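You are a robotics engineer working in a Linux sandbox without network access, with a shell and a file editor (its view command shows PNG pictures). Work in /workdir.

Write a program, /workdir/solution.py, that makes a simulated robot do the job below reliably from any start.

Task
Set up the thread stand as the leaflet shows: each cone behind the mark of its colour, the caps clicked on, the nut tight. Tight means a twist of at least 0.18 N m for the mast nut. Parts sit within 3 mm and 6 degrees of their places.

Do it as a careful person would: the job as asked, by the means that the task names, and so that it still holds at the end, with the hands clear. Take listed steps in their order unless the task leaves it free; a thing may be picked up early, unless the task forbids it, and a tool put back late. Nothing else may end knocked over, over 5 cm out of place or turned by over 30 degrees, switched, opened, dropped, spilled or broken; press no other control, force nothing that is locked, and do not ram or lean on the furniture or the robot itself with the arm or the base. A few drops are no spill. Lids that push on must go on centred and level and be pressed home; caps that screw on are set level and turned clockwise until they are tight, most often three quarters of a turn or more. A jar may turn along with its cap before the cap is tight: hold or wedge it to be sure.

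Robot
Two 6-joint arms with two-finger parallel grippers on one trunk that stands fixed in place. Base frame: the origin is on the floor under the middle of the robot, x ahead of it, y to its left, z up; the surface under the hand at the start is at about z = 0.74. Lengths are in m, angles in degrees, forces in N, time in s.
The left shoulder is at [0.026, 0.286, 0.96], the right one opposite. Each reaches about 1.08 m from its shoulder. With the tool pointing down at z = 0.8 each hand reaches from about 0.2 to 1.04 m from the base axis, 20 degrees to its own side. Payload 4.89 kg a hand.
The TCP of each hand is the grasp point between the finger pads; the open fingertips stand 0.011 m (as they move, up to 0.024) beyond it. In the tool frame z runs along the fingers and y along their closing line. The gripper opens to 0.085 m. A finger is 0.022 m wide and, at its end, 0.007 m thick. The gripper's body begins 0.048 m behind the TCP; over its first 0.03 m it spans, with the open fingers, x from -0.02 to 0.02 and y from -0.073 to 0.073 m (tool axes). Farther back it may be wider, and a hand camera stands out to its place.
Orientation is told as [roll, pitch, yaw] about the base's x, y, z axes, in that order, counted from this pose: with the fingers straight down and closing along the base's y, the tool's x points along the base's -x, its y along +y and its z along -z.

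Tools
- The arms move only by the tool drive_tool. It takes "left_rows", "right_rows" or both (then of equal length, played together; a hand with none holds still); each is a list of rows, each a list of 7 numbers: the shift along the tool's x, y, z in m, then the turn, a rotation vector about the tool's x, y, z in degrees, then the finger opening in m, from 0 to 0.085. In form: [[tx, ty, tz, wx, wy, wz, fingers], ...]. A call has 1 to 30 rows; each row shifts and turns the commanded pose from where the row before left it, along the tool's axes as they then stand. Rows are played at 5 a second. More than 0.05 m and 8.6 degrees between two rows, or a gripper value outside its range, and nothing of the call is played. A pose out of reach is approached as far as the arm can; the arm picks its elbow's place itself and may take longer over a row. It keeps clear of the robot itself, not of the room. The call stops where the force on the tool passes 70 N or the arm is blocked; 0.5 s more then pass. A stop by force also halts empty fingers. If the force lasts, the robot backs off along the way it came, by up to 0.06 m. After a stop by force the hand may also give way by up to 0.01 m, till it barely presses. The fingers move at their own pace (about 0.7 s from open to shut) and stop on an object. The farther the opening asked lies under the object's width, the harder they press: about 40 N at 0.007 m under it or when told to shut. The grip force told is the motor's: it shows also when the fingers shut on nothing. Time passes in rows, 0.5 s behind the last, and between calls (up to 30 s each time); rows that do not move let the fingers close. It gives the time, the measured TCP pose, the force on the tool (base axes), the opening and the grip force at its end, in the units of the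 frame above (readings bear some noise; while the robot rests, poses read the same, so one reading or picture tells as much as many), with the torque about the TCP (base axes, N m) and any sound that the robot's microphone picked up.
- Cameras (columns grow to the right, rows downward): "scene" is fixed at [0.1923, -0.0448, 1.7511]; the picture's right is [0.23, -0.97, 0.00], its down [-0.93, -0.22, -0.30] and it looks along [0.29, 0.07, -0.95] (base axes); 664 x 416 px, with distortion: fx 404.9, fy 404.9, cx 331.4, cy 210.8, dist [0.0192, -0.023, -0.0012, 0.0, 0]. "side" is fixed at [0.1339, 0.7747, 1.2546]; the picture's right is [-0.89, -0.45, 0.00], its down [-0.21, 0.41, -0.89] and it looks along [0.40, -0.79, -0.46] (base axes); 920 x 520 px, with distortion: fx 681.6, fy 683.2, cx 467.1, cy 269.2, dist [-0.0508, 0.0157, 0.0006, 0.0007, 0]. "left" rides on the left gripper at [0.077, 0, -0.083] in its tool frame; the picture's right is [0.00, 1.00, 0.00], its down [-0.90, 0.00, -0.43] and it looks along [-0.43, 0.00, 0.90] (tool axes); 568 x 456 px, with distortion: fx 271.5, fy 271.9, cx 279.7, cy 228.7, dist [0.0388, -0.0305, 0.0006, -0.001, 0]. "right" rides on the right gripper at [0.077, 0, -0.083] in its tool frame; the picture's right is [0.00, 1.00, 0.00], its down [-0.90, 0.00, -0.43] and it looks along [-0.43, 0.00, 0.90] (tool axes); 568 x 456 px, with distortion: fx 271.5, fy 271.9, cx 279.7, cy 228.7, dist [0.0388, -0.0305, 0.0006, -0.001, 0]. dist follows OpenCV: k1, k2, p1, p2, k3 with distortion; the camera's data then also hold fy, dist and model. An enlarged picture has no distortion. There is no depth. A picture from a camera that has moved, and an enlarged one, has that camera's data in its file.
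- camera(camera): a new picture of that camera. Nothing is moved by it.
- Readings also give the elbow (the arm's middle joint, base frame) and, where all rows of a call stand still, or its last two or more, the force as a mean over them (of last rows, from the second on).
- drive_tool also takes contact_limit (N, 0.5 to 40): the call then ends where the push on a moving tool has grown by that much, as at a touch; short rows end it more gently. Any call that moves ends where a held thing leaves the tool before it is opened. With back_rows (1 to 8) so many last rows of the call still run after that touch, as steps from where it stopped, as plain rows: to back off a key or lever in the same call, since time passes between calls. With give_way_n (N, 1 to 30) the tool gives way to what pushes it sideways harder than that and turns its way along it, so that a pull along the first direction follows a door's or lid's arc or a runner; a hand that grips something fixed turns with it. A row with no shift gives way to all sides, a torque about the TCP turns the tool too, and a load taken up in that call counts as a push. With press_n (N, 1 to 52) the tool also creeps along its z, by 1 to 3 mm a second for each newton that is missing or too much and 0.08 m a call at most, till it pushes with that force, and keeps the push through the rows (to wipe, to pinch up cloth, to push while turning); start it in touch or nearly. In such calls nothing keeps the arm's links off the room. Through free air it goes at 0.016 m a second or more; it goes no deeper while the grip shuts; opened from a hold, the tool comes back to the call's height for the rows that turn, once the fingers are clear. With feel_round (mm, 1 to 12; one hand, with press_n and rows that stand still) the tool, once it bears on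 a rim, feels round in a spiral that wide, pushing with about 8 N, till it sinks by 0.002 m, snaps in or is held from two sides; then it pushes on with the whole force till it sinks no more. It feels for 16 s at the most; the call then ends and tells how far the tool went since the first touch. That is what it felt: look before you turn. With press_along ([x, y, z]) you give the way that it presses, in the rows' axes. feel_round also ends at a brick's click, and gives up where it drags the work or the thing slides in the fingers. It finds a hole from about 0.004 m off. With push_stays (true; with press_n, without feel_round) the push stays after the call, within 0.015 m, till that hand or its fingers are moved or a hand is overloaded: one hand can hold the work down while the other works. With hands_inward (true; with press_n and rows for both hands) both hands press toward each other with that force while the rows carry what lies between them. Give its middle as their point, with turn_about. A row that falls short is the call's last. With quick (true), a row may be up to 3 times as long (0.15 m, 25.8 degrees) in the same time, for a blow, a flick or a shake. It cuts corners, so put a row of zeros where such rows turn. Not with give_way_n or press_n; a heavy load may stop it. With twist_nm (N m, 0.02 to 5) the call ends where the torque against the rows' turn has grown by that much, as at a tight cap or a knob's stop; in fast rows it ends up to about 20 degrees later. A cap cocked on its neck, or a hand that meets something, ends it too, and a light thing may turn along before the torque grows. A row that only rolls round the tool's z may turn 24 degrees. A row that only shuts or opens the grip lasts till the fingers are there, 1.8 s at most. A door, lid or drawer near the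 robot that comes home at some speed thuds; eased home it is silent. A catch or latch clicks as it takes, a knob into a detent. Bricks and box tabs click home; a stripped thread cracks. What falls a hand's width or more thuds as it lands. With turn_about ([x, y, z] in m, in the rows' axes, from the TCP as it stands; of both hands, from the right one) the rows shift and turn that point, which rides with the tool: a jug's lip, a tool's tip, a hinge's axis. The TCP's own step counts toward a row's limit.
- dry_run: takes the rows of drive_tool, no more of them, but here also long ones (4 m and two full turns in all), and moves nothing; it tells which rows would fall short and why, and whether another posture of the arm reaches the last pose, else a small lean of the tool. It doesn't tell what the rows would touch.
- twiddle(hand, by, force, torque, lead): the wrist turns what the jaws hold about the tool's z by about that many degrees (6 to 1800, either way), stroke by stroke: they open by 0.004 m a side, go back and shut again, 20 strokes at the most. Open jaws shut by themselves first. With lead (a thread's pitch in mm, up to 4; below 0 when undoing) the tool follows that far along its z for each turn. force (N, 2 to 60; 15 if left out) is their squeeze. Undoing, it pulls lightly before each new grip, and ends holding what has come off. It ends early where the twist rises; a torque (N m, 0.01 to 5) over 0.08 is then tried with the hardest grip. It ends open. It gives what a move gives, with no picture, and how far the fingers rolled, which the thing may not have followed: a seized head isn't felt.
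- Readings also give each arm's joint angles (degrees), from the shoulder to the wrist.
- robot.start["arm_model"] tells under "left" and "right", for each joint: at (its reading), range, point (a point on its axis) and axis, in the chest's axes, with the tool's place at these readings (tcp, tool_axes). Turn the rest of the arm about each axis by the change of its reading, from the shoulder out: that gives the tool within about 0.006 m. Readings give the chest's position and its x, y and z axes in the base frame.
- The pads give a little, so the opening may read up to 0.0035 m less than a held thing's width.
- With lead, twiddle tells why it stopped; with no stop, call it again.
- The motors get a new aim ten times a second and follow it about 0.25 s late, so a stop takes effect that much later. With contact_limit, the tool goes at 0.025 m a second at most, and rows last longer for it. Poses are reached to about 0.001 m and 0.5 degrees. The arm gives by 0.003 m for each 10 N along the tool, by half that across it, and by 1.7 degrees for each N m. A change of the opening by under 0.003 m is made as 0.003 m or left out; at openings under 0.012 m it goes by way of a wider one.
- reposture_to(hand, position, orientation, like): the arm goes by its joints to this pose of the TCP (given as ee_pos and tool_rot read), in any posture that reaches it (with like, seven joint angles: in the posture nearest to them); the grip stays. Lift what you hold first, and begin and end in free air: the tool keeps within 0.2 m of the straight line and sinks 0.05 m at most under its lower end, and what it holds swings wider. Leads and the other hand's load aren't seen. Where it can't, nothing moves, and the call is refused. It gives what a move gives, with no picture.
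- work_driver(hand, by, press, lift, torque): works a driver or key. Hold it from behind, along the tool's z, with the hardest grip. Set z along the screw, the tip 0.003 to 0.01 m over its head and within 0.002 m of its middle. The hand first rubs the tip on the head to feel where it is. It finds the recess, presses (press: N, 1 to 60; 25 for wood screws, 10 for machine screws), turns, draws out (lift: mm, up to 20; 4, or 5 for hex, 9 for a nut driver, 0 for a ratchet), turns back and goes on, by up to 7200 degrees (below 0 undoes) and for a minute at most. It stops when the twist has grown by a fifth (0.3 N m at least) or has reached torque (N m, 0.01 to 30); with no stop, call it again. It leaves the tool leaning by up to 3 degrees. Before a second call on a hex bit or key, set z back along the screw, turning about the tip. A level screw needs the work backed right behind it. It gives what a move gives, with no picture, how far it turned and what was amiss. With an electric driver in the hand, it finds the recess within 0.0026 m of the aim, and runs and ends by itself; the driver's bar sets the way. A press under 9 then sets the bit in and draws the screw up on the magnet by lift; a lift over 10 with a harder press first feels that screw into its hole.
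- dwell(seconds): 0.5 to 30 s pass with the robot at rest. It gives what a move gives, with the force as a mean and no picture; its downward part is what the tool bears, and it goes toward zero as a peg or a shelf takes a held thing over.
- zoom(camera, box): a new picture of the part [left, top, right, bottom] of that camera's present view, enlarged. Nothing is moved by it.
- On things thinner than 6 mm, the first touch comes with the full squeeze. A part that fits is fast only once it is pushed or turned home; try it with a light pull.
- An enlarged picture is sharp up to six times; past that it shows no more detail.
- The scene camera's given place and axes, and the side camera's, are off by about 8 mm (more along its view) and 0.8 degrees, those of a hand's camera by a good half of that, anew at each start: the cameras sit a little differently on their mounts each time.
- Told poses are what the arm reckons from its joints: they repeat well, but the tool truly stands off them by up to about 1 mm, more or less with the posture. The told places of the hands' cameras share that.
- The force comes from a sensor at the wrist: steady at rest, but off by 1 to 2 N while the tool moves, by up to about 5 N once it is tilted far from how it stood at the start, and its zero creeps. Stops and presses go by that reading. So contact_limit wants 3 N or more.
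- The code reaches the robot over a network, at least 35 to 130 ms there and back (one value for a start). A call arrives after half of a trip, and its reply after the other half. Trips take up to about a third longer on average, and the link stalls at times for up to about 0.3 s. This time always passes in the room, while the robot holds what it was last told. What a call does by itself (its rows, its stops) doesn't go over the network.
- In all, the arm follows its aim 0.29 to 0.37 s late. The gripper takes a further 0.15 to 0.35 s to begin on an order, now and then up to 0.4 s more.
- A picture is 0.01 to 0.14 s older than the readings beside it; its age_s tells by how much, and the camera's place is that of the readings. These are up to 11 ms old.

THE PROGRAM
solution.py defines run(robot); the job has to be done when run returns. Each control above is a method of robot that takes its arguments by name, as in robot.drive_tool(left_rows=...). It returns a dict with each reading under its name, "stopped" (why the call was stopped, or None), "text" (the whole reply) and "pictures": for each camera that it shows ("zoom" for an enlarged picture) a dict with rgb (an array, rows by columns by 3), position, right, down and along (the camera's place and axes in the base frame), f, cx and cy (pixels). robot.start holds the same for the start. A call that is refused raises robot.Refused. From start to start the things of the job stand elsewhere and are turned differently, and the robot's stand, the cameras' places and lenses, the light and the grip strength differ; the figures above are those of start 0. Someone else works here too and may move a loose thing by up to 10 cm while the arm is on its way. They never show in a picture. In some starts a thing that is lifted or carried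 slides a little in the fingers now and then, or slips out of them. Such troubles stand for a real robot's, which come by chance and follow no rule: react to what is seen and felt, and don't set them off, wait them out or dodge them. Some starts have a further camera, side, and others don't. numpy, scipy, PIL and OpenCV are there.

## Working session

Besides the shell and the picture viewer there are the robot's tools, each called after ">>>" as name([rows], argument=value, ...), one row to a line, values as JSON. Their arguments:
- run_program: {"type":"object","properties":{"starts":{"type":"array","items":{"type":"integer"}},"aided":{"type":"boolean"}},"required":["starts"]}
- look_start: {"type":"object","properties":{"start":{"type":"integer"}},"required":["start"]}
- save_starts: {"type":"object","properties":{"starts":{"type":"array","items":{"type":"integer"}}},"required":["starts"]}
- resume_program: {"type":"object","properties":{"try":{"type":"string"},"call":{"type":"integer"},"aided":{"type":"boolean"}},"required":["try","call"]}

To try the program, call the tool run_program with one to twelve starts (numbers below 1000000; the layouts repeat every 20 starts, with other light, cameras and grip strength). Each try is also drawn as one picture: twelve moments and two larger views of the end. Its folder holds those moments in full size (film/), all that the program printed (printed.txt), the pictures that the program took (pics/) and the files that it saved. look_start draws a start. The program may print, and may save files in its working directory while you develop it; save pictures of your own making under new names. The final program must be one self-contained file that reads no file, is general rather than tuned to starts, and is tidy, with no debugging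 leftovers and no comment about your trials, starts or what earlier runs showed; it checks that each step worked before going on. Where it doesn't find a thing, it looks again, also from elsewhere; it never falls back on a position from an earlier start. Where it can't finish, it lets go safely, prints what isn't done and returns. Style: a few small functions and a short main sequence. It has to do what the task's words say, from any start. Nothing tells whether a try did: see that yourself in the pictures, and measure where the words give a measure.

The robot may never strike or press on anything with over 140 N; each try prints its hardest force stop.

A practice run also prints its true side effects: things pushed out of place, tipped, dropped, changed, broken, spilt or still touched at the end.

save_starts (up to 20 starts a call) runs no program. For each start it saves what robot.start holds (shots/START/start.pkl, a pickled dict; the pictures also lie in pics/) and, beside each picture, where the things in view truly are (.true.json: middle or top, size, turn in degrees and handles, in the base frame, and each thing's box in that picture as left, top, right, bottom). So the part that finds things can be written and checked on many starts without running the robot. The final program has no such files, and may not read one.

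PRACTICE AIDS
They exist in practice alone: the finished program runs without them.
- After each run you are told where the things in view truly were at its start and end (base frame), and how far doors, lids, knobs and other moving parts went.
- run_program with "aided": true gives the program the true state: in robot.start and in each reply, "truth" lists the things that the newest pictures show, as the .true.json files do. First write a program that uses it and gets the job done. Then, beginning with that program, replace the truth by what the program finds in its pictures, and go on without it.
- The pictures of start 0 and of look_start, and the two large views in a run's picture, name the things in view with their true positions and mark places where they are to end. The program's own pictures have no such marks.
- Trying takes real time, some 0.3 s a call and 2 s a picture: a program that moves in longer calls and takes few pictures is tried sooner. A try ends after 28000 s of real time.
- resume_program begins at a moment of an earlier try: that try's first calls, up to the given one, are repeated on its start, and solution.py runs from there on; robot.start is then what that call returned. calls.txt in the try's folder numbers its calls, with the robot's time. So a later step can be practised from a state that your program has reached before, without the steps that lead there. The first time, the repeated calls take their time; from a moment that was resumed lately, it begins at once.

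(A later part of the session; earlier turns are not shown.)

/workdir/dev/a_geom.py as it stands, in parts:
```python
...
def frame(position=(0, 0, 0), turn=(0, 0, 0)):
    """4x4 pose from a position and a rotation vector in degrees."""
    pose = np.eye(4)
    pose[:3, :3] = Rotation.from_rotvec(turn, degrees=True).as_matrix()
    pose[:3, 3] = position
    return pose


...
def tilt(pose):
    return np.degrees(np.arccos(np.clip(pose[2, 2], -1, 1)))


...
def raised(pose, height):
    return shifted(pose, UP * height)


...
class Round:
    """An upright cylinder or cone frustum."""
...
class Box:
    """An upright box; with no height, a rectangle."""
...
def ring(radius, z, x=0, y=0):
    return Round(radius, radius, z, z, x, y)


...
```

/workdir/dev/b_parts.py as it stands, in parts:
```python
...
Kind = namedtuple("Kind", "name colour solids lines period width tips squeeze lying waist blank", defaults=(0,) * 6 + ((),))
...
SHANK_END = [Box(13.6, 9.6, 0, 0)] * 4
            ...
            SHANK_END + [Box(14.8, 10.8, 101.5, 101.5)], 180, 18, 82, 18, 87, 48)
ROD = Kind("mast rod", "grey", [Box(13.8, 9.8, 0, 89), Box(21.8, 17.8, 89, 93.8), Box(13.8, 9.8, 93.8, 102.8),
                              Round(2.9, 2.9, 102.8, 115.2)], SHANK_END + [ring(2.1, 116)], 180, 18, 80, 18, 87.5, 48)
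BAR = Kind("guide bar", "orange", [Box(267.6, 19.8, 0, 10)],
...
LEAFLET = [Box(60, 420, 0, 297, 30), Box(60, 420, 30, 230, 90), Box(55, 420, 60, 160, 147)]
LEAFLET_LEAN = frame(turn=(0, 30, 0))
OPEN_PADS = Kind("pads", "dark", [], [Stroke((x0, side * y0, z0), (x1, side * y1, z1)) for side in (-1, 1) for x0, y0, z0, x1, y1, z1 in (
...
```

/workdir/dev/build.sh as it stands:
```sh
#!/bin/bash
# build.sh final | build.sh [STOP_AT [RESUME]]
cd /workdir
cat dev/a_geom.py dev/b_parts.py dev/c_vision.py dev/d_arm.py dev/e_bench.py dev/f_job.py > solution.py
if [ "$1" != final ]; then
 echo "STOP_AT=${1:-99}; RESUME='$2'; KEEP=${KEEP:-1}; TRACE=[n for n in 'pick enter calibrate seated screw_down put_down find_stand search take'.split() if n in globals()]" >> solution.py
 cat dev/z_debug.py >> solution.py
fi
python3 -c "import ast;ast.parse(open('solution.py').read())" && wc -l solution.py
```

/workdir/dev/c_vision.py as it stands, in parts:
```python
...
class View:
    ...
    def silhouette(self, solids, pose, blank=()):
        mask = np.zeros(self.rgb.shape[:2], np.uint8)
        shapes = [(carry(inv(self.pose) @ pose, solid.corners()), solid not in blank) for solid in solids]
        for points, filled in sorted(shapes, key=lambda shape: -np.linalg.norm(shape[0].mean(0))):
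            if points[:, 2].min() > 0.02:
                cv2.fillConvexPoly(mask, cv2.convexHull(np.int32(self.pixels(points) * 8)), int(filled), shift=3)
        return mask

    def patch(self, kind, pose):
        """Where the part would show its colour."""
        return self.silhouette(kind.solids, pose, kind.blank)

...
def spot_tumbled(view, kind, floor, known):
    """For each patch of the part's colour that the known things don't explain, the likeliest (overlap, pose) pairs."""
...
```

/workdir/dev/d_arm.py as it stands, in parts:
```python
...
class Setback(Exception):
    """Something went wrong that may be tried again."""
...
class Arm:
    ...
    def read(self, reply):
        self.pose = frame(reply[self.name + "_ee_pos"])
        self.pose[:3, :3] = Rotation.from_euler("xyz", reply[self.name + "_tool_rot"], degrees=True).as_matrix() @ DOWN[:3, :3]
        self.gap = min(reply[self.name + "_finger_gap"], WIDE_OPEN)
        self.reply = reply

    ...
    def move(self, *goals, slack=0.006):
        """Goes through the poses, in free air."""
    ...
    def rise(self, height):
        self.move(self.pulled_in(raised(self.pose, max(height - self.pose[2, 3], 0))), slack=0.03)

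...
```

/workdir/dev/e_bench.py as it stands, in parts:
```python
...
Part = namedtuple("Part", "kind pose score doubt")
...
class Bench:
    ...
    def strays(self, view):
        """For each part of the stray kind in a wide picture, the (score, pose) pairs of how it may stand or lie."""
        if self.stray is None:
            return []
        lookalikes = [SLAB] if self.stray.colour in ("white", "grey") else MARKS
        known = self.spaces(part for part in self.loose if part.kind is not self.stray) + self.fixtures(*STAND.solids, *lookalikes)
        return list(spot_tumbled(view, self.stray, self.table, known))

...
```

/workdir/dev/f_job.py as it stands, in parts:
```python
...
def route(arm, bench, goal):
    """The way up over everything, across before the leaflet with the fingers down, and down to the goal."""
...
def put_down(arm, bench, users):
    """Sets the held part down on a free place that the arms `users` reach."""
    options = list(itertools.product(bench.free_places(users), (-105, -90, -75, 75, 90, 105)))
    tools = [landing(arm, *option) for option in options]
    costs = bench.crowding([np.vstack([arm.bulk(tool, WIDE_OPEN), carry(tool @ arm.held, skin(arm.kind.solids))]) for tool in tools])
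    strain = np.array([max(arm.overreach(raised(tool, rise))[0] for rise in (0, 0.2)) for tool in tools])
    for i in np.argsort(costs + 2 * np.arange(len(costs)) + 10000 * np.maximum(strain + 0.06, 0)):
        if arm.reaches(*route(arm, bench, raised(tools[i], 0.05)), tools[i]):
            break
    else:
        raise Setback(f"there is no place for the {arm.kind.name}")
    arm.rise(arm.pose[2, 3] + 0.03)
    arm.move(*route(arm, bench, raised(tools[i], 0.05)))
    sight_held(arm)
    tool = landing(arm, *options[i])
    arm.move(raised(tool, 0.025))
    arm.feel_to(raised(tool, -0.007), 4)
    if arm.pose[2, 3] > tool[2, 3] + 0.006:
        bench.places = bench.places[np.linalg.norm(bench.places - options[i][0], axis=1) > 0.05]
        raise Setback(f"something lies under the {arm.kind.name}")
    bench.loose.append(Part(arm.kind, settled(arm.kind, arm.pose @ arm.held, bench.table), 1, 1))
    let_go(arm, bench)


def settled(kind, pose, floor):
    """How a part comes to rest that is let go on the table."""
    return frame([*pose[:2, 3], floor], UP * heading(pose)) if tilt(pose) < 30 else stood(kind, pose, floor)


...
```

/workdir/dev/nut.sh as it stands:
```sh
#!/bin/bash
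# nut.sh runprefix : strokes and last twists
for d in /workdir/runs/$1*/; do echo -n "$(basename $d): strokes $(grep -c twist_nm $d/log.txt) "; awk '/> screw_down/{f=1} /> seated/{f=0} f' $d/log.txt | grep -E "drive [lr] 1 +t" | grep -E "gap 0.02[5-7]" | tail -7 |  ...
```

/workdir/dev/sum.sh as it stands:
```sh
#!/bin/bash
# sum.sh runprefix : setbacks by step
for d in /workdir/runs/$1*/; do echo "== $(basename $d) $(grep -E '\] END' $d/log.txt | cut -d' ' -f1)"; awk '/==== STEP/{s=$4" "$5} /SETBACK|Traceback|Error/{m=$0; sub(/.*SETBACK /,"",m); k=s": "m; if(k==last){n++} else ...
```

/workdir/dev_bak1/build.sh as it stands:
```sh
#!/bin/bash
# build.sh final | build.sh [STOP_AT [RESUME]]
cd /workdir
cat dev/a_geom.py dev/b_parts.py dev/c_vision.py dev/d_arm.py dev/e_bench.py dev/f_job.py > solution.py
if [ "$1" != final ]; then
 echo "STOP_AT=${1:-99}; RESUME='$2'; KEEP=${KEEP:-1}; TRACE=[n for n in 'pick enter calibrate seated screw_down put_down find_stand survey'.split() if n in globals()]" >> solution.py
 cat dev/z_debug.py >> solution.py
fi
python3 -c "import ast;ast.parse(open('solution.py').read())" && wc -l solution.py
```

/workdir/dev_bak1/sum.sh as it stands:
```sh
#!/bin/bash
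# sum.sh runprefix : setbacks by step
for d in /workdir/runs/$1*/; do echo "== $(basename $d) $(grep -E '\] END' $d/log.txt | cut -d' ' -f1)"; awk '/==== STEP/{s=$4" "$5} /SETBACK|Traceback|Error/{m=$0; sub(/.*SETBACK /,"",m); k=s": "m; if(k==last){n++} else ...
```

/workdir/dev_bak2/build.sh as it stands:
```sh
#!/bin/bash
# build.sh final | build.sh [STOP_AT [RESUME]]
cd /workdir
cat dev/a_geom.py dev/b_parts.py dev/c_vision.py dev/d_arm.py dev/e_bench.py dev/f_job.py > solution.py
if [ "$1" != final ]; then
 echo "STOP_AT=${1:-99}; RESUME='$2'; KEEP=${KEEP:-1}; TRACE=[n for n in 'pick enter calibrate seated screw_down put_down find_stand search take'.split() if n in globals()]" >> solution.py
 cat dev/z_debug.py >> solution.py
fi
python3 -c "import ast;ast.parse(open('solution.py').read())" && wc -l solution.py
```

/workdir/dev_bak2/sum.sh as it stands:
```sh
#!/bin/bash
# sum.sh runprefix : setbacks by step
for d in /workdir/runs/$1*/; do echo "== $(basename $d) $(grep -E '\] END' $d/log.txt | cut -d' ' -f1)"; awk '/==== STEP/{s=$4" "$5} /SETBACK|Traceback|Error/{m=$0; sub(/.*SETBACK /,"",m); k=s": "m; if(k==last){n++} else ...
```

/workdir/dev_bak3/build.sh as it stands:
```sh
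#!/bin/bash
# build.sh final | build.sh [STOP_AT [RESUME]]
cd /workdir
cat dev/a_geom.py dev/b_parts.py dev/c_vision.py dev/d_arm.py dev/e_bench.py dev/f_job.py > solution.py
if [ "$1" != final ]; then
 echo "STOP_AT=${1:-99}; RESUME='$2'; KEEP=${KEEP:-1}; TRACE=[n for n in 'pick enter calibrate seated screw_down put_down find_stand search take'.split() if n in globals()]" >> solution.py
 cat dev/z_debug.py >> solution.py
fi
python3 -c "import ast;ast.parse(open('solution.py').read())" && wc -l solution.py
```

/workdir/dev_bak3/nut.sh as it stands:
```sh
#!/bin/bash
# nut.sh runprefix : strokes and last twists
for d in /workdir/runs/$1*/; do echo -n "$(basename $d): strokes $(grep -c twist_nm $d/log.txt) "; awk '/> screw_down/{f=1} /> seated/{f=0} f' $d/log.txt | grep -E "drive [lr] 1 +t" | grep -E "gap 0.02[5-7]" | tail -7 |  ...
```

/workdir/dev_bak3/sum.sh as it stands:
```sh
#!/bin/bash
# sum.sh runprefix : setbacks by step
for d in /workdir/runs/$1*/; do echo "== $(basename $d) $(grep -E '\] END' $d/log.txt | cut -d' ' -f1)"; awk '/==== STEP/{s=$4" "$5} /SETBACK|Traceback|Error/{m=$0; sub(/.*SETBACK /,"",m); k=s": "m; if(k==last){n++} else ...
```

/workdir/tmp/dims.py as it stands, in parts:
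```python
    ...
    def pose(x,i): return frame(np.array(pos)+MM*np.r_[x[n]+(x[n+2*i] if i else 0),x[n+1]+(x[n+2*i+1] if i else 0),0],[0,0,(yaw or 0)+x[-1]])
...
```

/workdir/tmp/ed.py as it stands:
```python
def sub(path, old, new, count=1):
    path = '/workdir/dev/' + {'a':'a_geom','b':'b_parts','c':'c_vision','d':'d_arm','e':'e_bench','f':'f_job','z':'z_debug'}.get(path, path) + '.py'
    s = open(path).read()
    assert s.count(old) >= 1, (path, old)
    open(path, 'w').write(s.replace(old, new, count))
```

View /workdir/tmp/m.jpg

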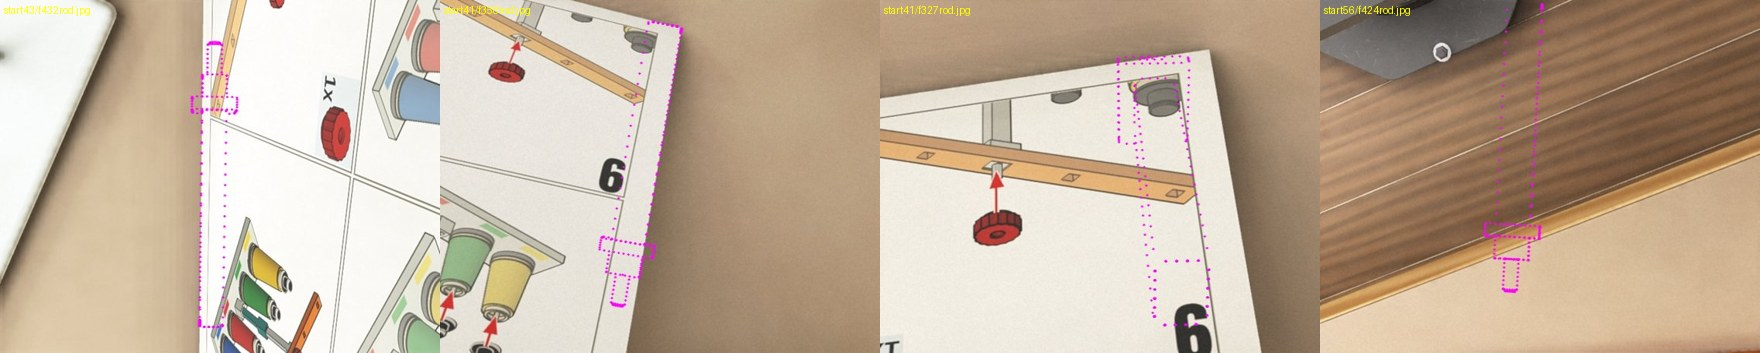

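```bash
cd /workdir; cat > tmp/p.py <<'EOF'
exec(open('/workdir/tmp/ed.py').read())
sub('b','''ROD = Kind("mast rod", "grey", [Box(13.8, 9.8, 0, 89), Box(21.8, 17.8, 89, 93.8), Box(13.8, 9.8, 93.8, 102.8),
                              Round(2.9, 2.9, 102.8, 115.2)], SHANK_END + [ring(2.1, 116)], 180, 18, 80, 18, 87.5, 48)''',
'''ROD_SHANK = [Box(13.8, 9.8, 0, 89)]
ROD = Kind("mast rod", "grey", ROD_SHANK + [Box(21.8, 17.8, 89, 93.8), Box(13.8, 9.8, 93.8, 102.8), Round(2.9, 2.9, 102.8, 115.2)],
           SHANK_END + [ring(2.1, 116)], 180, 18, 80, 18, 87.5, 48, ROD_SHANK)''')
sub('b','''LEAFLET_LEAN = frame(turn=(0, 30, 0))''','''LEAFLET_LEAN, LEAFLET_FRINGE = frame(turn=(0, 30, 0)), [Box(24, 460, -5, 315)]''')
sub('c','''        """Where the part would show its colour."""
        return self.silhouette(kind.solids, pose, kind.blank)''','''        """Where the part would show its colour; the rod's bright shank mirrors the table only while it stands."""
        return self.silhouette(kind.solids, pose, () if kind is ROD and tilt(pose) > 30 else kind.blank)''')
sub('e','''        return list(spot_tumbled(view, self.stray, self.table, known))''','''        return list(spot_tumbled(view, self.stray, self.table, known + [(LEAFLET_FRINGE, self.leaflet @ LEAFLET_LEAN)]))''')
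sub('f','''    arm.rise(arm.pose[2, 3] + 0.03)
    arm.move(*route(arm, bench, raised(tools[i], 0.05)))''','''    all_places, bench.places = bench.places, bench.places[np.linalg.norm(bench.places - options[i][0], axis=1) > 0.05]
    arm.rise(arm.pose[2, 3] + 0.03)
    arm.move(*route(arm, bench, raised(tools[i], 0.05)))''')
sub('f','''        bench.places = bench.places[np.linalg.norm(bench.places - options[i][0], axis=1) > 0.05]
        raise Setback(f"something lies under the {arm.kind.name}")
    bench.loose.append(Part(arm.kind, settled(arm.kind, arm.pose @ arm.held, bench.table), 1, 1))''','''        raise Setback(f"something lies under the {arm.kind.name}")
    bench.places = all_places
    bench.loose.append(Part(arm.kind, settled(arm.kind, arm.pose @ arm.held, bench.table), 1.5, 1.5))''')
sub('f','''    """Sets the held part down on a free place that the arms `users` reach."""''','''    """Sets the held part down on a free place that the arms `users` reach; a place where that fails is not used again."""''')
EOF
python3 tmp/p.py; cat dev/off.py | head -12; python3 tmp/rod2.py
```

```text
import glob,json,pickle,time,os
exec(''.join(open(f'/workdir/dev/{f}.py').read() for f in('a_geom','b_parts','c_vision','d_arm','e_bench','f_job')))
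from PIL import Image
np.set_printoptions(precision=2,suppress=True,linewidth=200)
ALL={k.name:k for k in [*LOOSE_KINDS,FOOT,ROD,STAND,OPEN_PADS,PIN_END,SOCKET,FOOT_HEAD,SPIGOT,STUD]}
def pp(p): return f"({p[0,3]*1000:.1f},{p[1,3]*1000:.1f},{p[2,3]*1000:.1f}|{np.round(turn_of(p),1)})"
def truth(i):
    T={}
    for f in glob.glob(f'/workdir/shots/{i%20}/pics/*.true.json'):
        for t in json.load(open(f))['things']: T[(t['name'],tuple(t['centre']))]=t
    return list(T.values())
def load(f,h,err=np.eye(4)):
41 339:gone=0 (45,-23 s0.67 t0) | 341:gone=0 (45,-22 s0.61 t0) | 345:gone=0 (31,-59 s0.62 t0) (45,-22 s0.75 t0) | 353:gone=0 (24,36 s0.59 t68) (45,-23 s0.69 t0) | 376:gone=0 (27,43 s0.53 t88)
43 532:gone=0 (49,-47 s0.64 t0) | 534:gone=0 (49,-47 s0.78 t0) | 592:gone=0 (49,-47 s0.65 t0)
45 382:gone=0 (55,-5 s0.48 t88) | 397:gone=0 (45,26 s0.65 t0) | 399:gone=0 (45,26 s0.89 t0) (47,5 s0.57 t106) | 403:gone=0 (45,27 s0.74 t0) | 405:gone=0 (24,37 s0.60 t106) (29,-20 s0.61 t68) (46,27 s0.74 t0)
50 392:gone=0 (47,36 s0.65 t0) | 400:gone=0 (47,37 s0.68 t0) | 412:gone=0 (47,36 s0.68 t0) | 452:gone=0 (47,36 s0.64 t0) | 484:gone=0 (47,37 s0.65 t0)
54 347:gone=0  | 351:gone=0  | 353:gone=0 (64,-35 s0.70 t0) | 355:gone=0 (63,-35 s0.88 t0) | 359:gone=0 
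56 520:gone=0 (57,-47 s0.54 t0) | 522:gone=0  | 581:gone=0  | 583:gone=0 
```

```bash
cd /workdir; KEEP=0 dev/build.sh 99
```

```text
1775 solution.py
```

>>> run_program(starts=[60,61,62,63,64,65,66,67,68,69,70,71])

```text
start 60: the program ran to its end; ended at 938 s after 585 calls; force stops 0; side effects: none; picture: runs/031_start60/film.png
truly, at the start (base frame, m): thread stand base middle [0.608, -0.043, 0.801], turned -88.0 degrees; cone cushion middle [0.439, 0.239, 0.744], turned -77.0 degrees; cone holder middle [0.432, -0.094, 0.758], turned 77.0 degrees; thread cone middle [0.718, 0.184, 0.782], turned 179.0 degrees; cone cushion middle [0.42, -0.277, 0.744], turned -156.0 degrees; cone holder middle [0.65, 0.431, 0.758], turned -27.0 degrees; thread cone middle [0.631, 0.182, 0.782], turned -88.0 degrees; cone cushion middle [0.506, 0.142, 0.744], turned 145.0 degrees; cone holder middle [0.549, 0.336, 0.758], turned -59.0 degrees; thread cone middle [0.839, 0.259, 0.782], turned -104.0 degrees; cone cushion middle [0.49, 0.055, 0.744], turned 93.0 degrees; cone holder middle [0.54, 0.241, 0.758], turned 50.0 degrees; thread cone middle [0.636, 0.28, 0.782], turned -71.0 degrees; mast foot middle [0.659, -0.25, 0.795], turned -86.0 degrees; mast rod middle [0.663, -0.31, 0.802], turned -86.0 degrees; thread guide bar middle [0.71, -0.068, 0.745], turned 99.0 degrees
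truly, at the end (base frame, m): thread stand base middle [0.608, -0.043, 0.801], turned -88.0 degrees; cone cushion middle [0.615, 0.009, 0.758], turned -160.0 degrees; cone holder middle [0.618, -0.095, 0.781], turned 165.0 degrees; thread cone middle [0.614, 0.08, 0.805], turned 87.0 degrees; cone cushion middle [0.618, -0.095, 0.758], turned -66.0 degrees; cone holder middle [0.615, 0.009, 0.781], turned -109.0 degrees; thread cone middle [0.615, 0.01, 0.805], turned -175.0 degrees; cone cushion middle [0.613, 0.079, 0.758], turned 46.0 degrees; cone holder middle [0.613, 0.079, 0.781], turned -152.0 degrees; thread cone middle [0.618, -0.095, 0.805], turned -12.0 degrees; cone cushion middle [0.62, -0.164, 0.758], turned -173.0 degrees; cone holder middle [0.62, -0.165, 0.781], turned 143.0 degrees; thread cone middle [0.62, -0.164, 0.805], turned 20.0 degrees; mast foot middle [0.617, -0.043, 0.805], turned -90.0 degrees; mast rod middle [0.617, -0.042, 0.892], turned -90.0 degrees; thread guide bar middle [0.617, -0.043, 0.933], turned 94.0 degrees
The thread stand is set up.

start 61: the program ran to its end; ended at 843 s after 528 calls; force stops 0; side effects: none; picture: runs/031_start61/film.png
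truly, at the start (base frame, m): thread stand base middle [0.522, 0.02, 0.801], turned -90.0 degrees; cone cushion middle [0.351, 0.342, 0.744], turned -3.0 degrees; cone holder middle [0.415, 0.263, 0.758], turned -8.0 degrees; thread cone middle [0.644, 0.252, 0.782], turned -105.0 degrees; cone cushion middle [0.416, 0.066, 0.744], turned -100.0 degrees; cone holder middle [0.438, -0.064, 0.758], turned 165.0 degrees; thread cone middle [0.52, 0.251, 0.782], turned -78.0 degrees; cone cushion middle [0.647, 0.141, 0.744], turned -145.0 degrees; cone holder middle [0.715, 0.328, 0.758], turned 127.0 degrees; thread cone middle [0.636, 0.368, 0.782], turned -120.0 degrees; cone cushion middle [0.343, -0.175, 0.744], turned -108.0 degrees; cone holder middle [0.439, 0.145, 0.758], turned -5.0 degrees; thread cone middle [0.462, 0.367, 0.782], turned -73.0 degrees; mast foot middle [0.555, -0.202, 0.795], turned -85.0 degrees; mast rod middle [0.561, -0.262, 0.802], turned -85.0 degrees; thread guide bar middle [0.332, 0.019, 0.745], turned -83.0 degrees
truly, at the end (base frame, m): thread stand base middle [0.522, 0.021, 0.801], turned -90.0 degrees; cone cushion middle [0.53, -0.102, 0.758], turned 86.0 degrees; cone holder middle [0.53, 0.072, 0.781], turned -100.0 degrees; thread cone middle [0.531, 0.143, 0.805], turned 165.0 degrees; cone cushion middle [0.53, 0.073, 0.758], turned 158.0 degrees; cone holder middle [0.53, -0.032, 0.781], turned -112.0 degrees; thread cone middle [0.53, 0.073, 0.805], turned -168.0 degrees; cone cushion middle [0.53, 0.143, 0.758], turned 102.0 degrees; cone holder middle [0.53, 0.143, 0.781], turned 31.0 degrees; thread cone middle [0.531, -0.032, 0.805], turned -30.0 degrees; cone cushion middle [0.53, -0.031, 0.758], turned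 19.0 degrees; cone holder middle [0.53, -0.101, 0.781], turned 83.0 degrees; thread cone middle [0.53, -0.101, 0.805], turned 17.0 degrees; mast foot middle [0.53, 0.021, 0.805], turned -91.0 degrees; mast rod middle [0.53, 0.021, 0.892], turned -92.0 degrees; thread guide bar middle [0.53, 0.021, 0.933], turned -88.0 degrees
The thread stand is set up.

start 62: the program ran to its end; ended at 913 s after 588 calls; force stops 0; side effects: none; picture: runs/031_start62/film.png
truly, at the start (base frame, m): thread stand base middle [0.472, 0.07, 0.801], turned -90.0 degrees; cone cushion middle [0.57, 0.201, 0.744], turned -122.0 degrees; cone holder middle [0.315, 0.431, 0.758], turned 43.0 degrees; thread cone middle [0.58, 0.299, 0.782], turned -80.0 degrees; cone cushion middle [0.373, 0.066, 0.744], turned 81.0 degrees; cone holder middle [0.424, 0.44, 0.758], turned 90.0 degrees; thread cone middle [0.437, 0.308, 0.782], turned -84.0 degrees; cone cushion middle [0.286, -0.252, 0.744], turned -155.0 degrees; cone holder middle [0.571, 0.121, 0.758], turned -102.0 degrees; thread cone middle [0.638, 0.39, 0.782], turned -66.0 degrees; cone cushion middle [0.372, -0.046, 0.744], turned -121.0 degrees; cone holder middle [0.369, 0.221, 0.758], turned -148.0 degrees; thread cone middle [0.519, 0.418, 0.782], turned -98.0 degrees; mast foot middle [0.505, -0.156, 0.795], turned -85.0 degrees; mast rod middle [0.511, -0.215, 0.802], turned -85.0 degrees; thread guide bar middle [0.305, 0.07, 0.745], turned -90.0 degrees
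truly, at the end (base frame, m): thread stand base middle [0.472, 0.07, 0.801], turned -90.0 degrees; cone cushion middle [0.48, 0.192, 0.758], turned 115.0 degrees; cone holder middle [0.48, -0.052, 0.781], turned -160.0 degrees; thread cone middle [0.48, 0.193, 0.805], turned -168.0 degrees; cone cushion middle [0.48, 0.122, 0.758], turned -5.0 degrees; cone holder middle [0.48, 0.018, 0.781], turned 180.0 degrees; thread cone middle [0.481, 0.123, 0.805], turned -173.0 degrees; cone cushion middle [0.48, -0.052, 0.758], turned -68.0 degrees; cone holder middle [0.48, 0.122, 0.781], turned 159.0 degrees; thread cone middle [0.48, 0.017, 0.805], turned 23.0 degrees; cone cushion middle [0.48, 0.018, 0.758], turned -31.0 degrees; cone holder middle [0.48, 0.192, 0.781], turned 118.0 degrees; thread cone middle [0.48, -0.052, 0.805], turned -9.0 degrees; mast foot middle [0.48, 0.07, 0.805], turned -91.0 degrees; mast rod middle [0.48, 0.07, 0.892], turned -91.0 degrees; thread guide bar middle [0.48, 0.07, 0.933], turned -88.0 degrees
The thread stand is set up.

start 63: the program ran to its end; ended at 899 s after 557 calls; force stops 0; side effects: none; picture: runs/031_start63/film.png
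truly, at the start (base frame, m): thread stand base middle [0.597, -0.076, 0.801], turned -103.0 degrees; cone cushion middle [0.369, 0.223, 0.744], turned 46.0 degrees; cone holder middle [0.595, 0.224, 0.758], turned -73.0 degrees; thread cone middle [0.632, 0.156, 0.782], turned -80.0 degrees; cone cushion middle [0.463, 0.037, 0.744], turned -109.0 degrees; cone holder middle [0.48, 0.311, 0.758], turned -25.0 degrees; thread cone middle [0.48, 0.139, 0.782], turned -71.0 degrees; cone cushion middle [0.433, -0.125, 0.744], turned -32.0 degrees; cone holder middle [0.363, 0.109, 0.758], turned -94.0 degrees; thread cone middle [0.669, 0.241, 0.782], turned -26.0 degrees; cone cushion middle [0.388, -0.472, 0.744], turned -75.0 degrees; cone holder middle [0.57, 0.288, 0.758], turned 111.0 degrees; thread cone middle [0.498, 0.229, 0.782], turned -93.0 degrees; mast foot middle [0.58, -0.34, 0.795], turned -96.0 degrees; mast rod middle [0.574, -0.4, 0.802], turned -96.0 degrees; thread guide bar middle [0.319, -0.152, 0.745], turned -78.0 degrees
truly, at the end (base frame, m): thread stand base middle [0.597, -0.076, 0.801], turned -103.0 degrees; cone cushion middle [0.633, 0.041, 0.758], turned -59.0 degrees; cone holder middle [0.633, 0.041, 0.781], turned -165.0 degrees; thread cone middle [0.634, 0.041, 0.805], turned 177.0 degrees; cone cushion middle [0.592, -0.128, 0.758], turned -27.0 degrees; cone holder middle [0.592, -0.128, 0.781], turned 77.0 degrees; thread cone middle [0.617, -0.027, 0.805], turned -177.0 degrees; cone cushion middle [0.617, -0.027, 0.758], turned -137.0 degrees; cone holder middle [0.576, -0.196, 0.781], turned -18.0 degrees; thread cone middle [0.592, -0.129, 0.805], turned 50.0 degrees; cone cushion middle [0.576, -0.196, 0.758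], turned 2.0 degrees; cone holder middle [0.617, -0.027, 0.781], turned 10.0 degrees; thread cone middle [0.576, -0.197, 0.805], turned -17.0 degrees; mast foot middle [0.605, -0.078, 0.805], turned 75.0 degrees; mast rod middle [0.604, -0.077, 0.892], turned 75.0 degrees; thread guide bar middle [0.604, -0.077, 0.933], turned -102.0 degrees
The thread stand is set up.

start 64: the program ran to its end; ended at 891 s after 528 calls; force stops 0; side effects: none; picture: runs/031_start64/film.png
truly, at the start (base frame, m): thread stand base middle [0.561, 0.061, 0.801], turned -92.0 degrees; cone cushion middle [0.451, 0.156, 0.744], turned 104.0 degrees; cone holder middle [0.789, 0.424, 0.758], turned -30.0 degrees; thread cone middle [0.667, 0.296, 0.782], turned -90.0 degrees; cone cushion middle [0.712, 0.21, 0.744], turned -164.0 degrees; cone holder middle [0.861, 0.309, 0.758], turned 88.0 degrees; thread cone middle [0.486, 0.271, 0.782], turned -85.0 degrees; cone cushion middle [0.461, -0.03, 0.744], turned -12.0 degrees; cone holder middle [0.659, 0.121, 0.758], turned 123.0 degrees; thread cone middle [0.659, 0.38, 0.782], turned -90.0 degrees; cone cushion middle [0.434, -0.314, 0.744], turned 137.0 degrees; cone holder middle [0.385, 0.461, 0.758], turned 54.0 degrees; thread cone middle [0.589, 0.301, 0.782], turned -1.0 degrees; mast foot middle [0.609, -0.153, 0.795], turned -90.0 degrees; mast rod middle [0.609, -0.213, 0.802], turned -90.0 degrees; thread guide bar middle [0.369, -0.071, 0.745], turned 87.0 degrees
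truly, at the end (base frame, m): thread stand base middle [0.562, 0.061, 0.801], turned -92.0 degrees; cone cushion middle [0.571, 0.112, 0.758], turned 10.0 degrees; cone holder middle [0.574, 0.182, 0.781], turned -119.0 degrees; thread cone middle [0.574, 0.181, 0.805], turned 179.0 degrees; cone cushion middle [0.567, 0.008, 0.758], turned -61.0 degrees; cone holder middle [0.572, 0.112, 0.781], turned -67.0 degrees; thread cone middle [0.572, 0.113, 0.805], turned -176.0 degrees; cone cushion middle [0.574, 0.182, 0.758], turned -110.0 degrees; cone holder middle [0.567, 0.008, 0.781], turned -130.0 degrees; thread cone middle [0.567, 0.008, 0.805], turned -2.0 degrees; cone cushion middle [0.565, -0.061, 0.758], turned -140.0 degrees; cone holder middle [0.565, -0.061, 0.781], turned 143.0 degrees; thread cone middle [0.565, -0.062, 0.805], turned 87.0 degrees; mast foot middle [0.569, 0.06, 0.805], turned -94.0 degrees; mast rod middle [0.569, 0.061, 0.892], turned 86.0 degrees; thread guide bar middle [0.569, 0.061, 0.933], turned -91.0 degrees
The thread stand is set up.

start 65: the program ran to its end; ended at 816 s after 541 calls; force stops 0; side effects: none; picture: runs/031_start65/film.png
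truly, at the start (base frame, m): thread stand base middle [0.508, 0.04, 0.801], turned -90.0 degrees; cone cushion middle [0.642, 0.07, 0.744], turned 2.0 degrees; cone holder middle [0.352, 0.218, 0.758], turned -21.0 degrees; thread cone middle [0.624, 0.202, 0.782], turned -76.0 degrees; cone cushion middle [0.417, 0.134, 0.744], turned 91.0 degrees; cone holder middle [0.416, 0.029, 0.758], turned -149.0 degrees; thread cone middle [0.542, 0.254, 0.782], turned -92.0 degrees; cone cushion middle [0.629, -0.034, 0.744], turned -102.0 degrees; cone holder middle [0.396, 0.326, 0.758], turned -79.0 degrees; thread cone middle [0.651, 0.318, 0.782], turned -99.0 degrees; cone cushion middle [0.416, -0.089, 0.744], turned 100.0 degrees; cone holder middle [0.497, 0.439, 0.758], turned 5.0 degrees; thread cone middle [0.552, 0.333, 0.782], turned -90.0 degrees; mast foot middle [0.552, -0.188, 0.795], turned -89.0 degrees; mast rod middle [0.553, -0.248, 0.802], turned -89.0 degrees; thread guide bar middle [0.355, 0.034, 0.745], turned -90.0 degrees
truly, at the end (base frame, m): thread stand base middle [0.508, 0.04, 0.801], turned -90.0 degrees; cone cushion middle [0.516, 0.092, 0.758], turned -86.0 degrees; cone holder middle [0.516, -0.013, 0.781], turned 65.0 degrees; thread cone middle [0.516, 0.162, 0.805], turned -165.0 degrees; cone cushion middle [0.516, 0.162, 0.758], turned 1.0 degrees; cone holder middle [0.517, 0.092, 0.781], turned 116.0 degrees; thread cone middle [0.517, 0.092, 0.805], turned 163.0 degrees; cone cushion middle [0.516, -0.083, 0.758], turned -25.0 degrees; cone holder middle [0.517, 0.162, 0.781], turned -165.0 degrees; thread cone middle [0.516, -0.013, 0.805], turned -10.0 degrees; cone cushion middle [0.516, -0.012, 0.758], turned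 -164.0 degrees; cone holder middle [0.516, -0.082, 0.781], turned 94.0 degrees; thread cone middle [0.516, -0.082, 0.805], turned -1.0 degrees; mast foot middle [0.516, 0.039, 0.805], turned -90.0 degrees; mast rod middle [0.516, 0.039, 0.892], turned -91.0 degrees; thread guide bar middle [0.516, 0.039, 0.933], turned 92.0 degrees
The thread stand is set up.

start 66: the program ran to its end; ended at 1021 s after 636 calls; force stops 0; side effects: none; picture: runs/031_start66/film.png
truly, at the start (base frame, m): thread stand base middle [0.465, -0.073, 0.801], turned -87.0 degrees; cone cushion middle [0.598, -0.005, 0.744], turned 142.0 degrees; cone holder middle [0.756, 0.241, 0.758], turned 179.0 degrees; thread cone middle [0.624, 0.104, 0.782], turned -113.0 degrees; cone cushion middle [0.365, 0.161, 0.744], turned 86.0 degrees; cone holder middle [0.568, 0.305, 0.758], turned 119.0 degrees; thread cone middle [0.44, 0.14, 0.782], turned -97.0 degrees; cone cushion middle [0.304, -0.447, 0.744], turned -17.0 degrees; cone holder middle [0.299, 0.273, 0.758], turned 63.0 degrees; thread cone middle [0.593, 0.21, 0.782], turned -82.0 degrees; cone cushion middle [0.592, -0.18, 0.744], turned 7.0 degrees; cone holder middle [0.414, 0.238, 0.758], turned 147.0 degrees; thread cone middle [0.491, 0.222, 0.782], turned -81.0 degrees; mast foot middle [0.507, -0.325, 0.795], turned -82.0 degrees; mast rod middle [0.516, -0.385, 0.802], turned -82.0 degrees; thread guide bar middle [0.314, -0.065, 0.745], turned -91.0 degrees
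truly, at the end (base frame, m): thread stand base middle [0.465, -0.073, 0.801], turned -87.0 degrees; cone cushion middle [0.476, -0.124, 0.758], turned -128.0 degrees; cone holder middle [0.469, -0.02, 0.781], turned 27.0 degrees; thread cone middle [0.465, 0.05, 0.805], turned 164.0 degrees; cone cushion middle [0.465, 0.05, 0.758], turned -3.0 degrees; cone holder middle [0.476, -0.124, 0.781], turned -138.0 degrees; thread cone middle [0.47, -0.02, 0.805], turned -167.0 degrees; cone cushion middle [0.48, -0.194, 0.758], turned -29.0 degrees; cone holder middle [0.48, -0.194, 0.781], turned 163.0 degrees; thread cone middle [0.476, -0.124, 0.805], turned 13.0 degrees; cone cushion middle [0.469, -0.02, 0.758], turned -69.0 degrees; cone holder middle [0.465, 0.05, 0.781], turned 63.0 degrees; thread cone middle [0.48, -0.194, 0.805], turned 13.0 degrees; mast foot middle [0.472, -0.072, 0.805], turned -88.0 degrees; mast rod middle [0.472, -0.072, 0.892], turned -88.0 degrees; thread guide bar middle [0.472, -0.072, 0.933], turned 95.0 degrees
The thread stand is set up.

start 67: the program ran to its end; ended at 809 s after 529 calls; force stops 0; side effects: none; picture: runs/031_start67/film.png
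truly, at the start (base frame, m): thread stand base middle [0.582, -0.059, 0.801], turned -90.0 degrees; cone cushion middle [0.45, -0.077, 0.744], turned 4.0 degrees; cone holder middle [0.543, 0.401, 0.758], turned 129.0 degrees; thread cone middle [0.694, 0.13, 0.782], turned -107.0 degrees; cone cushion middle [0.707, -0.067, 0.744], turned -60.0 degrees; cone holder middle [0.43, 0.031, 0.758], turned 21.0 degrees; thread cone middle [0.6, 0.164, 0.782], turned -117.0 degrees; cone cushion middle [0.386, -0.382, 0.744], turned 108.0 degrees; cone holder middle [0.474, 0.156, 0.758], turned -164.0 degrees; thread cone middle [0.72, 0.272, 0.782], turned -91.0 degrees; cone cushion middle [0.46, -0.167, 0.744], turned -87.0 degrees; cone holder middle [0.44, 0.284, 0.758], turned -137.0 degrees; thread cone middle [0.593, 0.287, 0.782], turned -94.0 degrees; mast foot middle [0.615, -0.285, 0.795], turned -96.0 degrees; mast rod middle [0.609, -0.345, 0.802], turned -96.0 degrees; thread guide bar middle [0.358, -0.061, 0.745], turned -85.0 degrees
truly, at the end (base frame, m): thread stand base middle [0.582, -0.059, 0.801], turned -90.0 degrees; cone cushion middle [0.591, -0.111, 0.758], turned 96.0 degrees; cone holder middle [0.59, -0.007, 0.781], turned 37.0 degrees; thread cone middle [0.59, 0.064, 0.805], turned 164.0 degrees; cone cushion middle [0.59, -0.006, 0.758], turned -151.0 degrees; cone holder middle [0.59, -0.111, 0.781], turned 116.0 degrees; thread cone middle [0.59, -0.007, 0.805], turned 153.0 degrees; cone cushion middle [0.591, -0.181, 0.758], turned -169.0 degrees; cone holder middle [0.59, 0.064, 0.781], turned 111.0 degrees; thread cone middle [0.59, -0.112, 0.805], turned -1.0 degrees; cone cushion middle [0.59, 0.064, 0.758], turned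 -176.0 degrees; cone holder middle [0.591, -0.18, 0.781], turned -47.0 degrees; thread cone middle [0.59, -0.18, 0.805], turned -3.0 degrees; mast foot middle [0.59, -0.059, 0.805], turned 89.0 degrees; mast rod middle [0.59, -0.058, 0.892], turned 88.0 degrees; thread guide bar middle [0.59, -0.059, 0.933], turned -88.0 degrees
The thread stand is set up.

start 68: the program ran to its end; ended at 941 s after 578 calls; force stops 0; side effects: none; picture: runs/031_start68/film.png
truly, at the start (base frame, m): thread stand base middle [0.61, -0.047, 0.801], turned 103.0 degrees; cone cushion middle [0.384, 0.331, 0.744], turned 98.0 degrees; cone holder middle [0.397, 0.188, 0.758], turned -15.0 degrees; thread cone middle [0.69, 0.2, 0.782], turned -94.0 degrees; cone cushion middle [0.483, 0.007, 0.744], turned -97.0 degrees; cone holder middle [0.474, 0.216, 0.758], turned 164.0 degrees; thread cone middle [0.469, 0.124, 0.782], turned -113.0 degrees; cone cushion middle [0.48, -0.075, 0.744], turned -90.0 degrees; cone holder middle [0.565, 0.315, 0.758], turned 18.0 degrees; thread cone middle [0.79, 0.207, 0.782], turned -57.0 degrees; cone cushion middle [0.427, -0.401, 0.744], turned -7.0 degrees; cone holder middle [0.636, 0.406, 0.758], turned 158.0 degrees; thread cone middle [0.591, 0.236, 0.782], turned -93.0 degrees; mast foot middle [0.603, -0.301, 0.795], turned -82.0 degrees; mast rod middle [0.612, -0.36, 0.802], turned -82.0 degrees; thread guide bar middle [0.416, -0.08, 0.745], turned 94.0 degrees
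truly, at the end (base frame, m): thread stand base middle [0.61, -0.047, 0.801], turned 103.0 degrees; cone cushion middle [0.591, 0.001, 0.758], turned 30.0 degrees; cone holder middle [0.614, -0.1, 0.781], turned 84.0 degrees; thread cone middle [0.629, -0.168, 0.805], turned 8.0 degrees; cone cushion middle [0.614, -0.1, 0.758], turned 2.0 degrees; thread cone middle [0.615, -0.101, 0.805], turned -9.0 degrees; cone cushion middle [0.63, -0.167, 0.758], turned -32.0 degrees; cone holder middle [0.575, 0.07, 0.781], turned -52.0 degrees; thread cone middle [0.59, 0.002, 0.805], turned -150.0 degrees; cone cushion middle [0.575, 0.07, 0.758], turned -88.0 degrees; cone holder middle [0.629, -0.168, 0.781], turned -100.0 degrees; thread cone middle [0.574, 0.07, 0.805], turned -169.0 degrees; mast foot middle [0.603, -0.049, 0.805], turned 102.0 degrees; mast rod middle [0.602, -0.049, 0.892], turned 101.0 degrees; thread guide bar middle [0.602, -0.049, 0.933], turned -75.0 degrees; spool cap middle [0.575, 0.07, 0.858], turned -110.0 degrees
The thread stand is set up.

start 69: the program ran to its end; ended at 1256 s after 779 calls; force stops 0; side effects: none; picture: runs/031_start69/film.png
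truly, at the start (base frame, m): thread stand base middle [0.623, -0.144, 0.801], turned -82.0 degrees; cone cushion middle [0.44, 0.008, 0.744], turned -163.0 degrees; cone holder middle [0.473, -0.093, 0.758], turned -113.0 degrees; thread cone middle [0.663, 0.073, 0.782], turned -88.0 degrees; cone cushion middle [0.494, -0.25, 0.744], turned 82.0 degrees; cone holder middle [0.625, 0.255, 0.758], turned -97.0 degrees; thread cone middle [0.568, 0.099, 0.782], turned -78.0 degrees; cone cushion middle [0.345, -0.415, 0.744], turned -69.0 degrees; cone holder middle [0.517, 0.023, 0.758], turned -168.0 degrees; thread cone middle [0.702, 0.176, 0.782], turned -80.0 degrees; cone cushion middle [0.622, -0.51, 0.744], turned -96.0 degrees; cone holder middle [0.38, 0.256, 0.758], turned -74.0 degrees; thread cone middle [0.45, 0.103, 0.782], turned -83.0 degrees; mast foot middle [0.578, -0.373, 0.795], turned -92.0 degrees; mast rod middle [0.577, -0.433, 0.802], turned -92.0 degrees; thread guide bar middle [0.345, -0.211, 0.745], turned -87.0 degrees
truly, at the end (base frame, m): thread stand base middle [0.623, -0.144, 0.801], turned -82.0 degrees; cone cushion middle [0.638, -0.194, 0.758], turned -103.0 degrees; cone holder middle [0.614, -0.022, 0.781], turned 165.0 degrees; thread cone middle [0.615, -0.022, 0.805], turned -170.0 degrees; cone cushion middle [0.624, -0.091, 0.758], turned -7.0 degrees; cone holder middle [0.638, -0.195, 0.781], turned -2.0 degrees; thread cone middle [0.624, -0.09, 0.805], turned -159.0 degrees; cone cushion middle [0.647, -0.264, 0.758], turned 27.0 degrees; cone holder middle [0.624, -0.091, 0.781], turned 115.0 degrees; thread cone middle [0.637, -0.195, 0.805], turned 101.0 degrees; cone cushion middle [0.614, -0.022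, 0.758], turned -155.0 degrees; cone holder middle [0.647, -0.264, 0.781], turned 178.0 degrees; thread cone middle [0.647, -0.265, 0.805], turned 15.0 degrees; mast foot middle [0.631, -0.143, 0.805], turned 98.0 degrees; mast rod middle [0.631, -0.143, 0.892], turned 96.0 degrees; thread guide bar middle [0.631, -0.143, 0.933], turned -80.0 degrees
The thread stand is set up.

start 70: the program ran to its end; ended at 855 s after 531 calls; force stops 0; side effects: none; picture: runs/031_start70/film.png
truly, at the start (base frame, m): thread stand base middle [0.478, 0.01, 0.801], turned 174.0 degrees; cone cushion middle [0.389, 0.189, 0.744], turned -171.0 degrees; cone holder middle [0.398, 0.114, 0.758], turned 143.0 degrees; thread cone middle [0.662, 0.192, 0.782], turned -86.0 degrees; cone cushion middle [0.599, -0.166, 0.744], turned -90.0 degrees; cone holder middle [0.382, 0.361, 0.758], turned -42.0 degrees; thread cone middle [0.553, 0.134, 0.782], turned -94.0 degrees; cone cushion middle [0.425, -0.13, 0.744], turned -85.0 degrees; cone holder middle [0.722, 0.366, 0.758], turned 174.0 degrees; thread cone middle [0.639, 0.279, 0.782], turned -106.0 degrees; cone cushion middle [0.628, -0.393, 0.744], turned -87.0 degrees; cone holder middle [0.66, 0.108, 0.758], turned -13.0 degrees; thread cone middle [0.556, 0.311, 0.782], turned -111.0 degrees; mast foot middle [0.554, -0.257, 0.795], turned -88.0 degrees; mast rod middle [0.556, -0.317, 0.802], turned -88.0 degrees; thread guide bar middle [0.329, -0.237, 0.745], turned -99.0 degrees
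truly, at the end (base frame, m): thread stand base middle [0.479, 0.01, 0.801], turned 174.0 degrees; cone cushion middle [0.427, 0.008, 0.758], turned -139.0 degrees; cone holder middle [0.356, 0.015, 0.781], turned 140.0 degrees; thread cone middle [0.6, -0.012, 0.805], turned 28.0 degrees; cone cushion middle [0.599, -0.012, 0.758], turned -52.0 degrees; cone holder middle [0.426, 0.007, 0.781], turned -47.0 degrees; thread cone middle [0.53, -0.004, 0.805], turned -56.0 degrees; cone cushion middle [0.357, 0.015, 0.758], turned -86.0 degrees; cone holder middle [0.529, -0.004, 0.781], turned -155.0 degrees; thread cone middle [0.426, 0.008, 0.805], turned -112.0 degrees; cone cushion middle [0.529, -0.004, 0.758], turned -46.0 degrees; cone holder middle [0.6, -0.012, 0.781], turned 64.0 degrees; thread cone middle [0.356, 0.014, 0.805], turned -117.0 degrees; mast foot middle [0.478, 0.002, 0.805], turned -8.0 degrees; mast rod middle [0.478, 0.002, 0.892], turned -8.0 degrees; thread guide bar middle [0.478, 0.002, 0.933], turned 176.0 degrees
The thread stand is set up.

start 71: the program ran to its end; ended at 937 s after 577 calls; force stops 0; side effects: none; picture: runs/031_start71/film.png
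truly, at the start (base frame, m): thread stand base middle [0.584, 0.003, 0.801], turned -89.0 degrees; cone cushion middle [0.453, -0.039, 0.744], turned -162.0 degrees; cone holder middle [0.375, 0.354, 0.758], turned -125.0 degrees; thread cone middle [0.671, 0.255, 0.782], turned -79.0 degrees; cone cushion middle [0.724, -0.128, 0.744], turned 140.0 degrees; cone holder middle [0.46, 0.335, 0.758], turned 30.0 degrees; thread cone middle [0.594, 0.26, 0.782], turned -88.0 degrees; cone cushion middle [0.693, 0.086, 0.744], turned -30.0 degrees; cone holder middle [0.454, 0.398, 0.758], turned -15.0 degrees; thread cone middle [0.725, 0.365, 0.782], turned -38.0 degrees; cone cushion middle [0.372, -0.204, 0.744], turned 162.0 degrees; cone holder middle [0.453, 0.211, 0.758], turned 36.0 degrees; thread cone middle [0.596, 0.34, 0.782], turned -95.0 degrees; mast foot middle [0.615, -0.255, 0.795], turned -83.0 degrees; mast rod middle [0.622, -0.314, 0.802], turned -83.0 degrees; thread guide bar middle [0.386, 0.105, 0.745], turned -89.0 degrees
truly, at the end (base frame, m): thread stand base middle [0.584, 0.003, 0.801], turned -89.0 degrees; cone cushion middle [0.593, -0.118, 0.758], turned -79.0 degrees; cone holder middle [0.593, -0.119, 0.781], turned -28.0 degrees; thread cone middle [0.591, 0.126, 0.805], turned -168.0 degrees; cone cushion middle [0.591, 0.055, 0.758], turned 103.0 degrees; cone holder middle [0.592, -0.049, 0.781], turned 112.0 degrees; thread cone middle [0.592, 0.056, 0.805], turned -177.0 degrees; cone cushion middle [0.59, 0.125, 0.758], turned -165.0 degrees; cone holder middle [0.591, 0.056, 0.781], turned -114.0 degrees; thread cone middle [0.591, -0.05, 0.805], turned 53.0 degrees; cone cushion middle [0.593, -0.048, 0.758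], turned -101.0 degrees; cone holder middle [0.59, 0.126, 0.781], turned -60.0 degrees; thread cone middle [0.593, -0.119, 0.805], turned -5.0 degrees; mast foot middle [0.592, 0.003, 0.805], turned -90.0 degrees; mast rod middle [0.591, 0.003, 0.892], turned -91.0 degrees; thread guide bar middle [0.591, 0.003, 0.933], turned -88.0 degrees
The thread stand is set up.
```

```bash
cd /workdir; N=16 dev/sum.sh 031; dev/nut.sh 031 | cut -c1-200; grep -il crack runs/031*/log.txt
```

```text
== 031_start60 [585|1434s]
  [254|437s] 10 red: no red cone where it seemed to be
  [360|618s] 13 cap: the cap missed the pin
== 031_start61 [528|1505s]
== 031_start62 [588|1377s]
  [338|538s] 12 cap: the cap missed the pin
== 031_start63 [557|1420s]
  [129|242s] 3 cushion: the cushion missed the pin
  [318|562s] 12 cap: the cap missed the pin
  [369|689s] 14 cap: the cap missed the pin
== 031_start64 [528|1391s]
  [299|529s] 12 cap: the cap missed the pin
== 031_start65 [541|1468s]
== 031_start66 [636|1672s]
  [428|732s] 15 cap: the cap missed the pin
  [521|1077s] 19 nut: the nut left the fingers
== 031_start67 [529|1351s]
== 031_start68 [578|1528s]
  [137|252s] 4 holder: no holder where it seemed to be
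== 031_start69 [779|2027s]
  [214|381s] 7 holder: the holder left the fingers
  [388|678s] 10 red: the red cone left the fingers
  [592|1067s] 16 mast: the mast foot missed the socket
== 031_start70 [531|1434s]
== 031_start71 [577|1556s]
  [165|313s] 5 holder: the holder missed the pin
  [202|379s] 7 holder: no holder where it seemed to be
  [344|612s] 12 cap: the cap missed the pin
031_start60: strokes 10 0.0 0.02 0.01 0.14 0.24 0.32 0.42  | share 0.82 (616.6,-42.9,940.8|[  0.4   0.3 -88.3]) d (0.8,0.2,1.7|[0.1 0.5 0. ])
031_start61: strokes 10 0.0 0.0 0.18 0.13 0.21 0.29 0.38  | share 0.77 (529.5,20.6,940.9|[  0.4   0.1 -89.9]) d (0.2,-0.3,1.5|[ 0.2  0.3 -0. ])
031_start62: strokes 10 -0.01 -0.01 0.17 0.23 0.08 0.28 0.35  | share 0.75 (479.7,70.6,940.8|[  0.4   0.4 -89.8]) d (0.8,-0.1,1.2|[ 0.   0.5 -0. ])
031_start63: strokes 10 0.01 0.02 0.03 0.2 0.28 0.39 0.46  | share 0.69 (604.6,-77.0,939.2|[   0.1    0.4 -103.6]) d (-0.3,-0.2,-0.6|[-0.3  0.3  0. ])
031_start64: strokes 10 -0.03 -0.03 -0.01 -0.01 0.13 0.25 0.32  | share 0.75 (569.0,61.4,937.6|[  0.3   0.3 -92.1]) d (-0.9,-0.8,-1.4|[-0.   0.3 -0. ])
031_start65: strokes 10 0.17 0.18 0.19 0.23 0.26 0.3 0.3  | share 0.74 (515.5,40.2,940.8|[  0.1  -0.2 -89.7]) d (0.3,-0.4,1.1|[ 0.2 -0.1 -0. ])
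031_start66: strokes 10 -0.02 0.0 0.0 0.0 0.23 0.34 0.28  | share 0.69 (472.2,-72.7,939.6|[ -0.1  -0.5 -86.5]) d (0.2,-0.3,0.2|[ 0.3 -0.4 -0. ])
031_start67: strokes 10 0.17 0.18 0.19 0.23 0.24 0.27 0.28  | share 0.73 (590.3,-57.9,938.6|[  0.4   0.2 -89.8]) d (-0.2,0.6,-1.0|[0.1 0.4 0. ])
031_start68: strokes 10 -0.03 -0.01 -0.02 0.11 0.21 0.29 0.37  | share 0.74 (602.2,-48.3,937.8|[  0.2  -0.2 103. ]) d (0.7,-0.2,-1.0|[-0.1 -0.3 -0. ])
031_start69: strokes 10 0.2 0.21 0.03 0.23 0.24 0.26 0.3  | share 0.84 (631.2,-143.1,940.6|[ -0.5  -0.1 -82.4]) d (0.1,0.3,1.6|[-0.2 -0.4  0. ])
031_start70: strokes 10 0.18 0.2 0.22 0.25 0.25 0.28 0.3  | share 0.83 (477.2,0.9,940.5|[ -0.2   0.6 173.7]) d (0.2,0.8,1.2|[0.4 0.1 0. ])
031_start71: strokes 10 0.03 0.0 0.02 0.0 0.26 0.32 0.4  | share 0.77 (591.0,3.0,940.9|[  0.5   0.3 -89.4]) d (0.1,-0.8,1.5|[ 0.2  0.5 -0. ])
```

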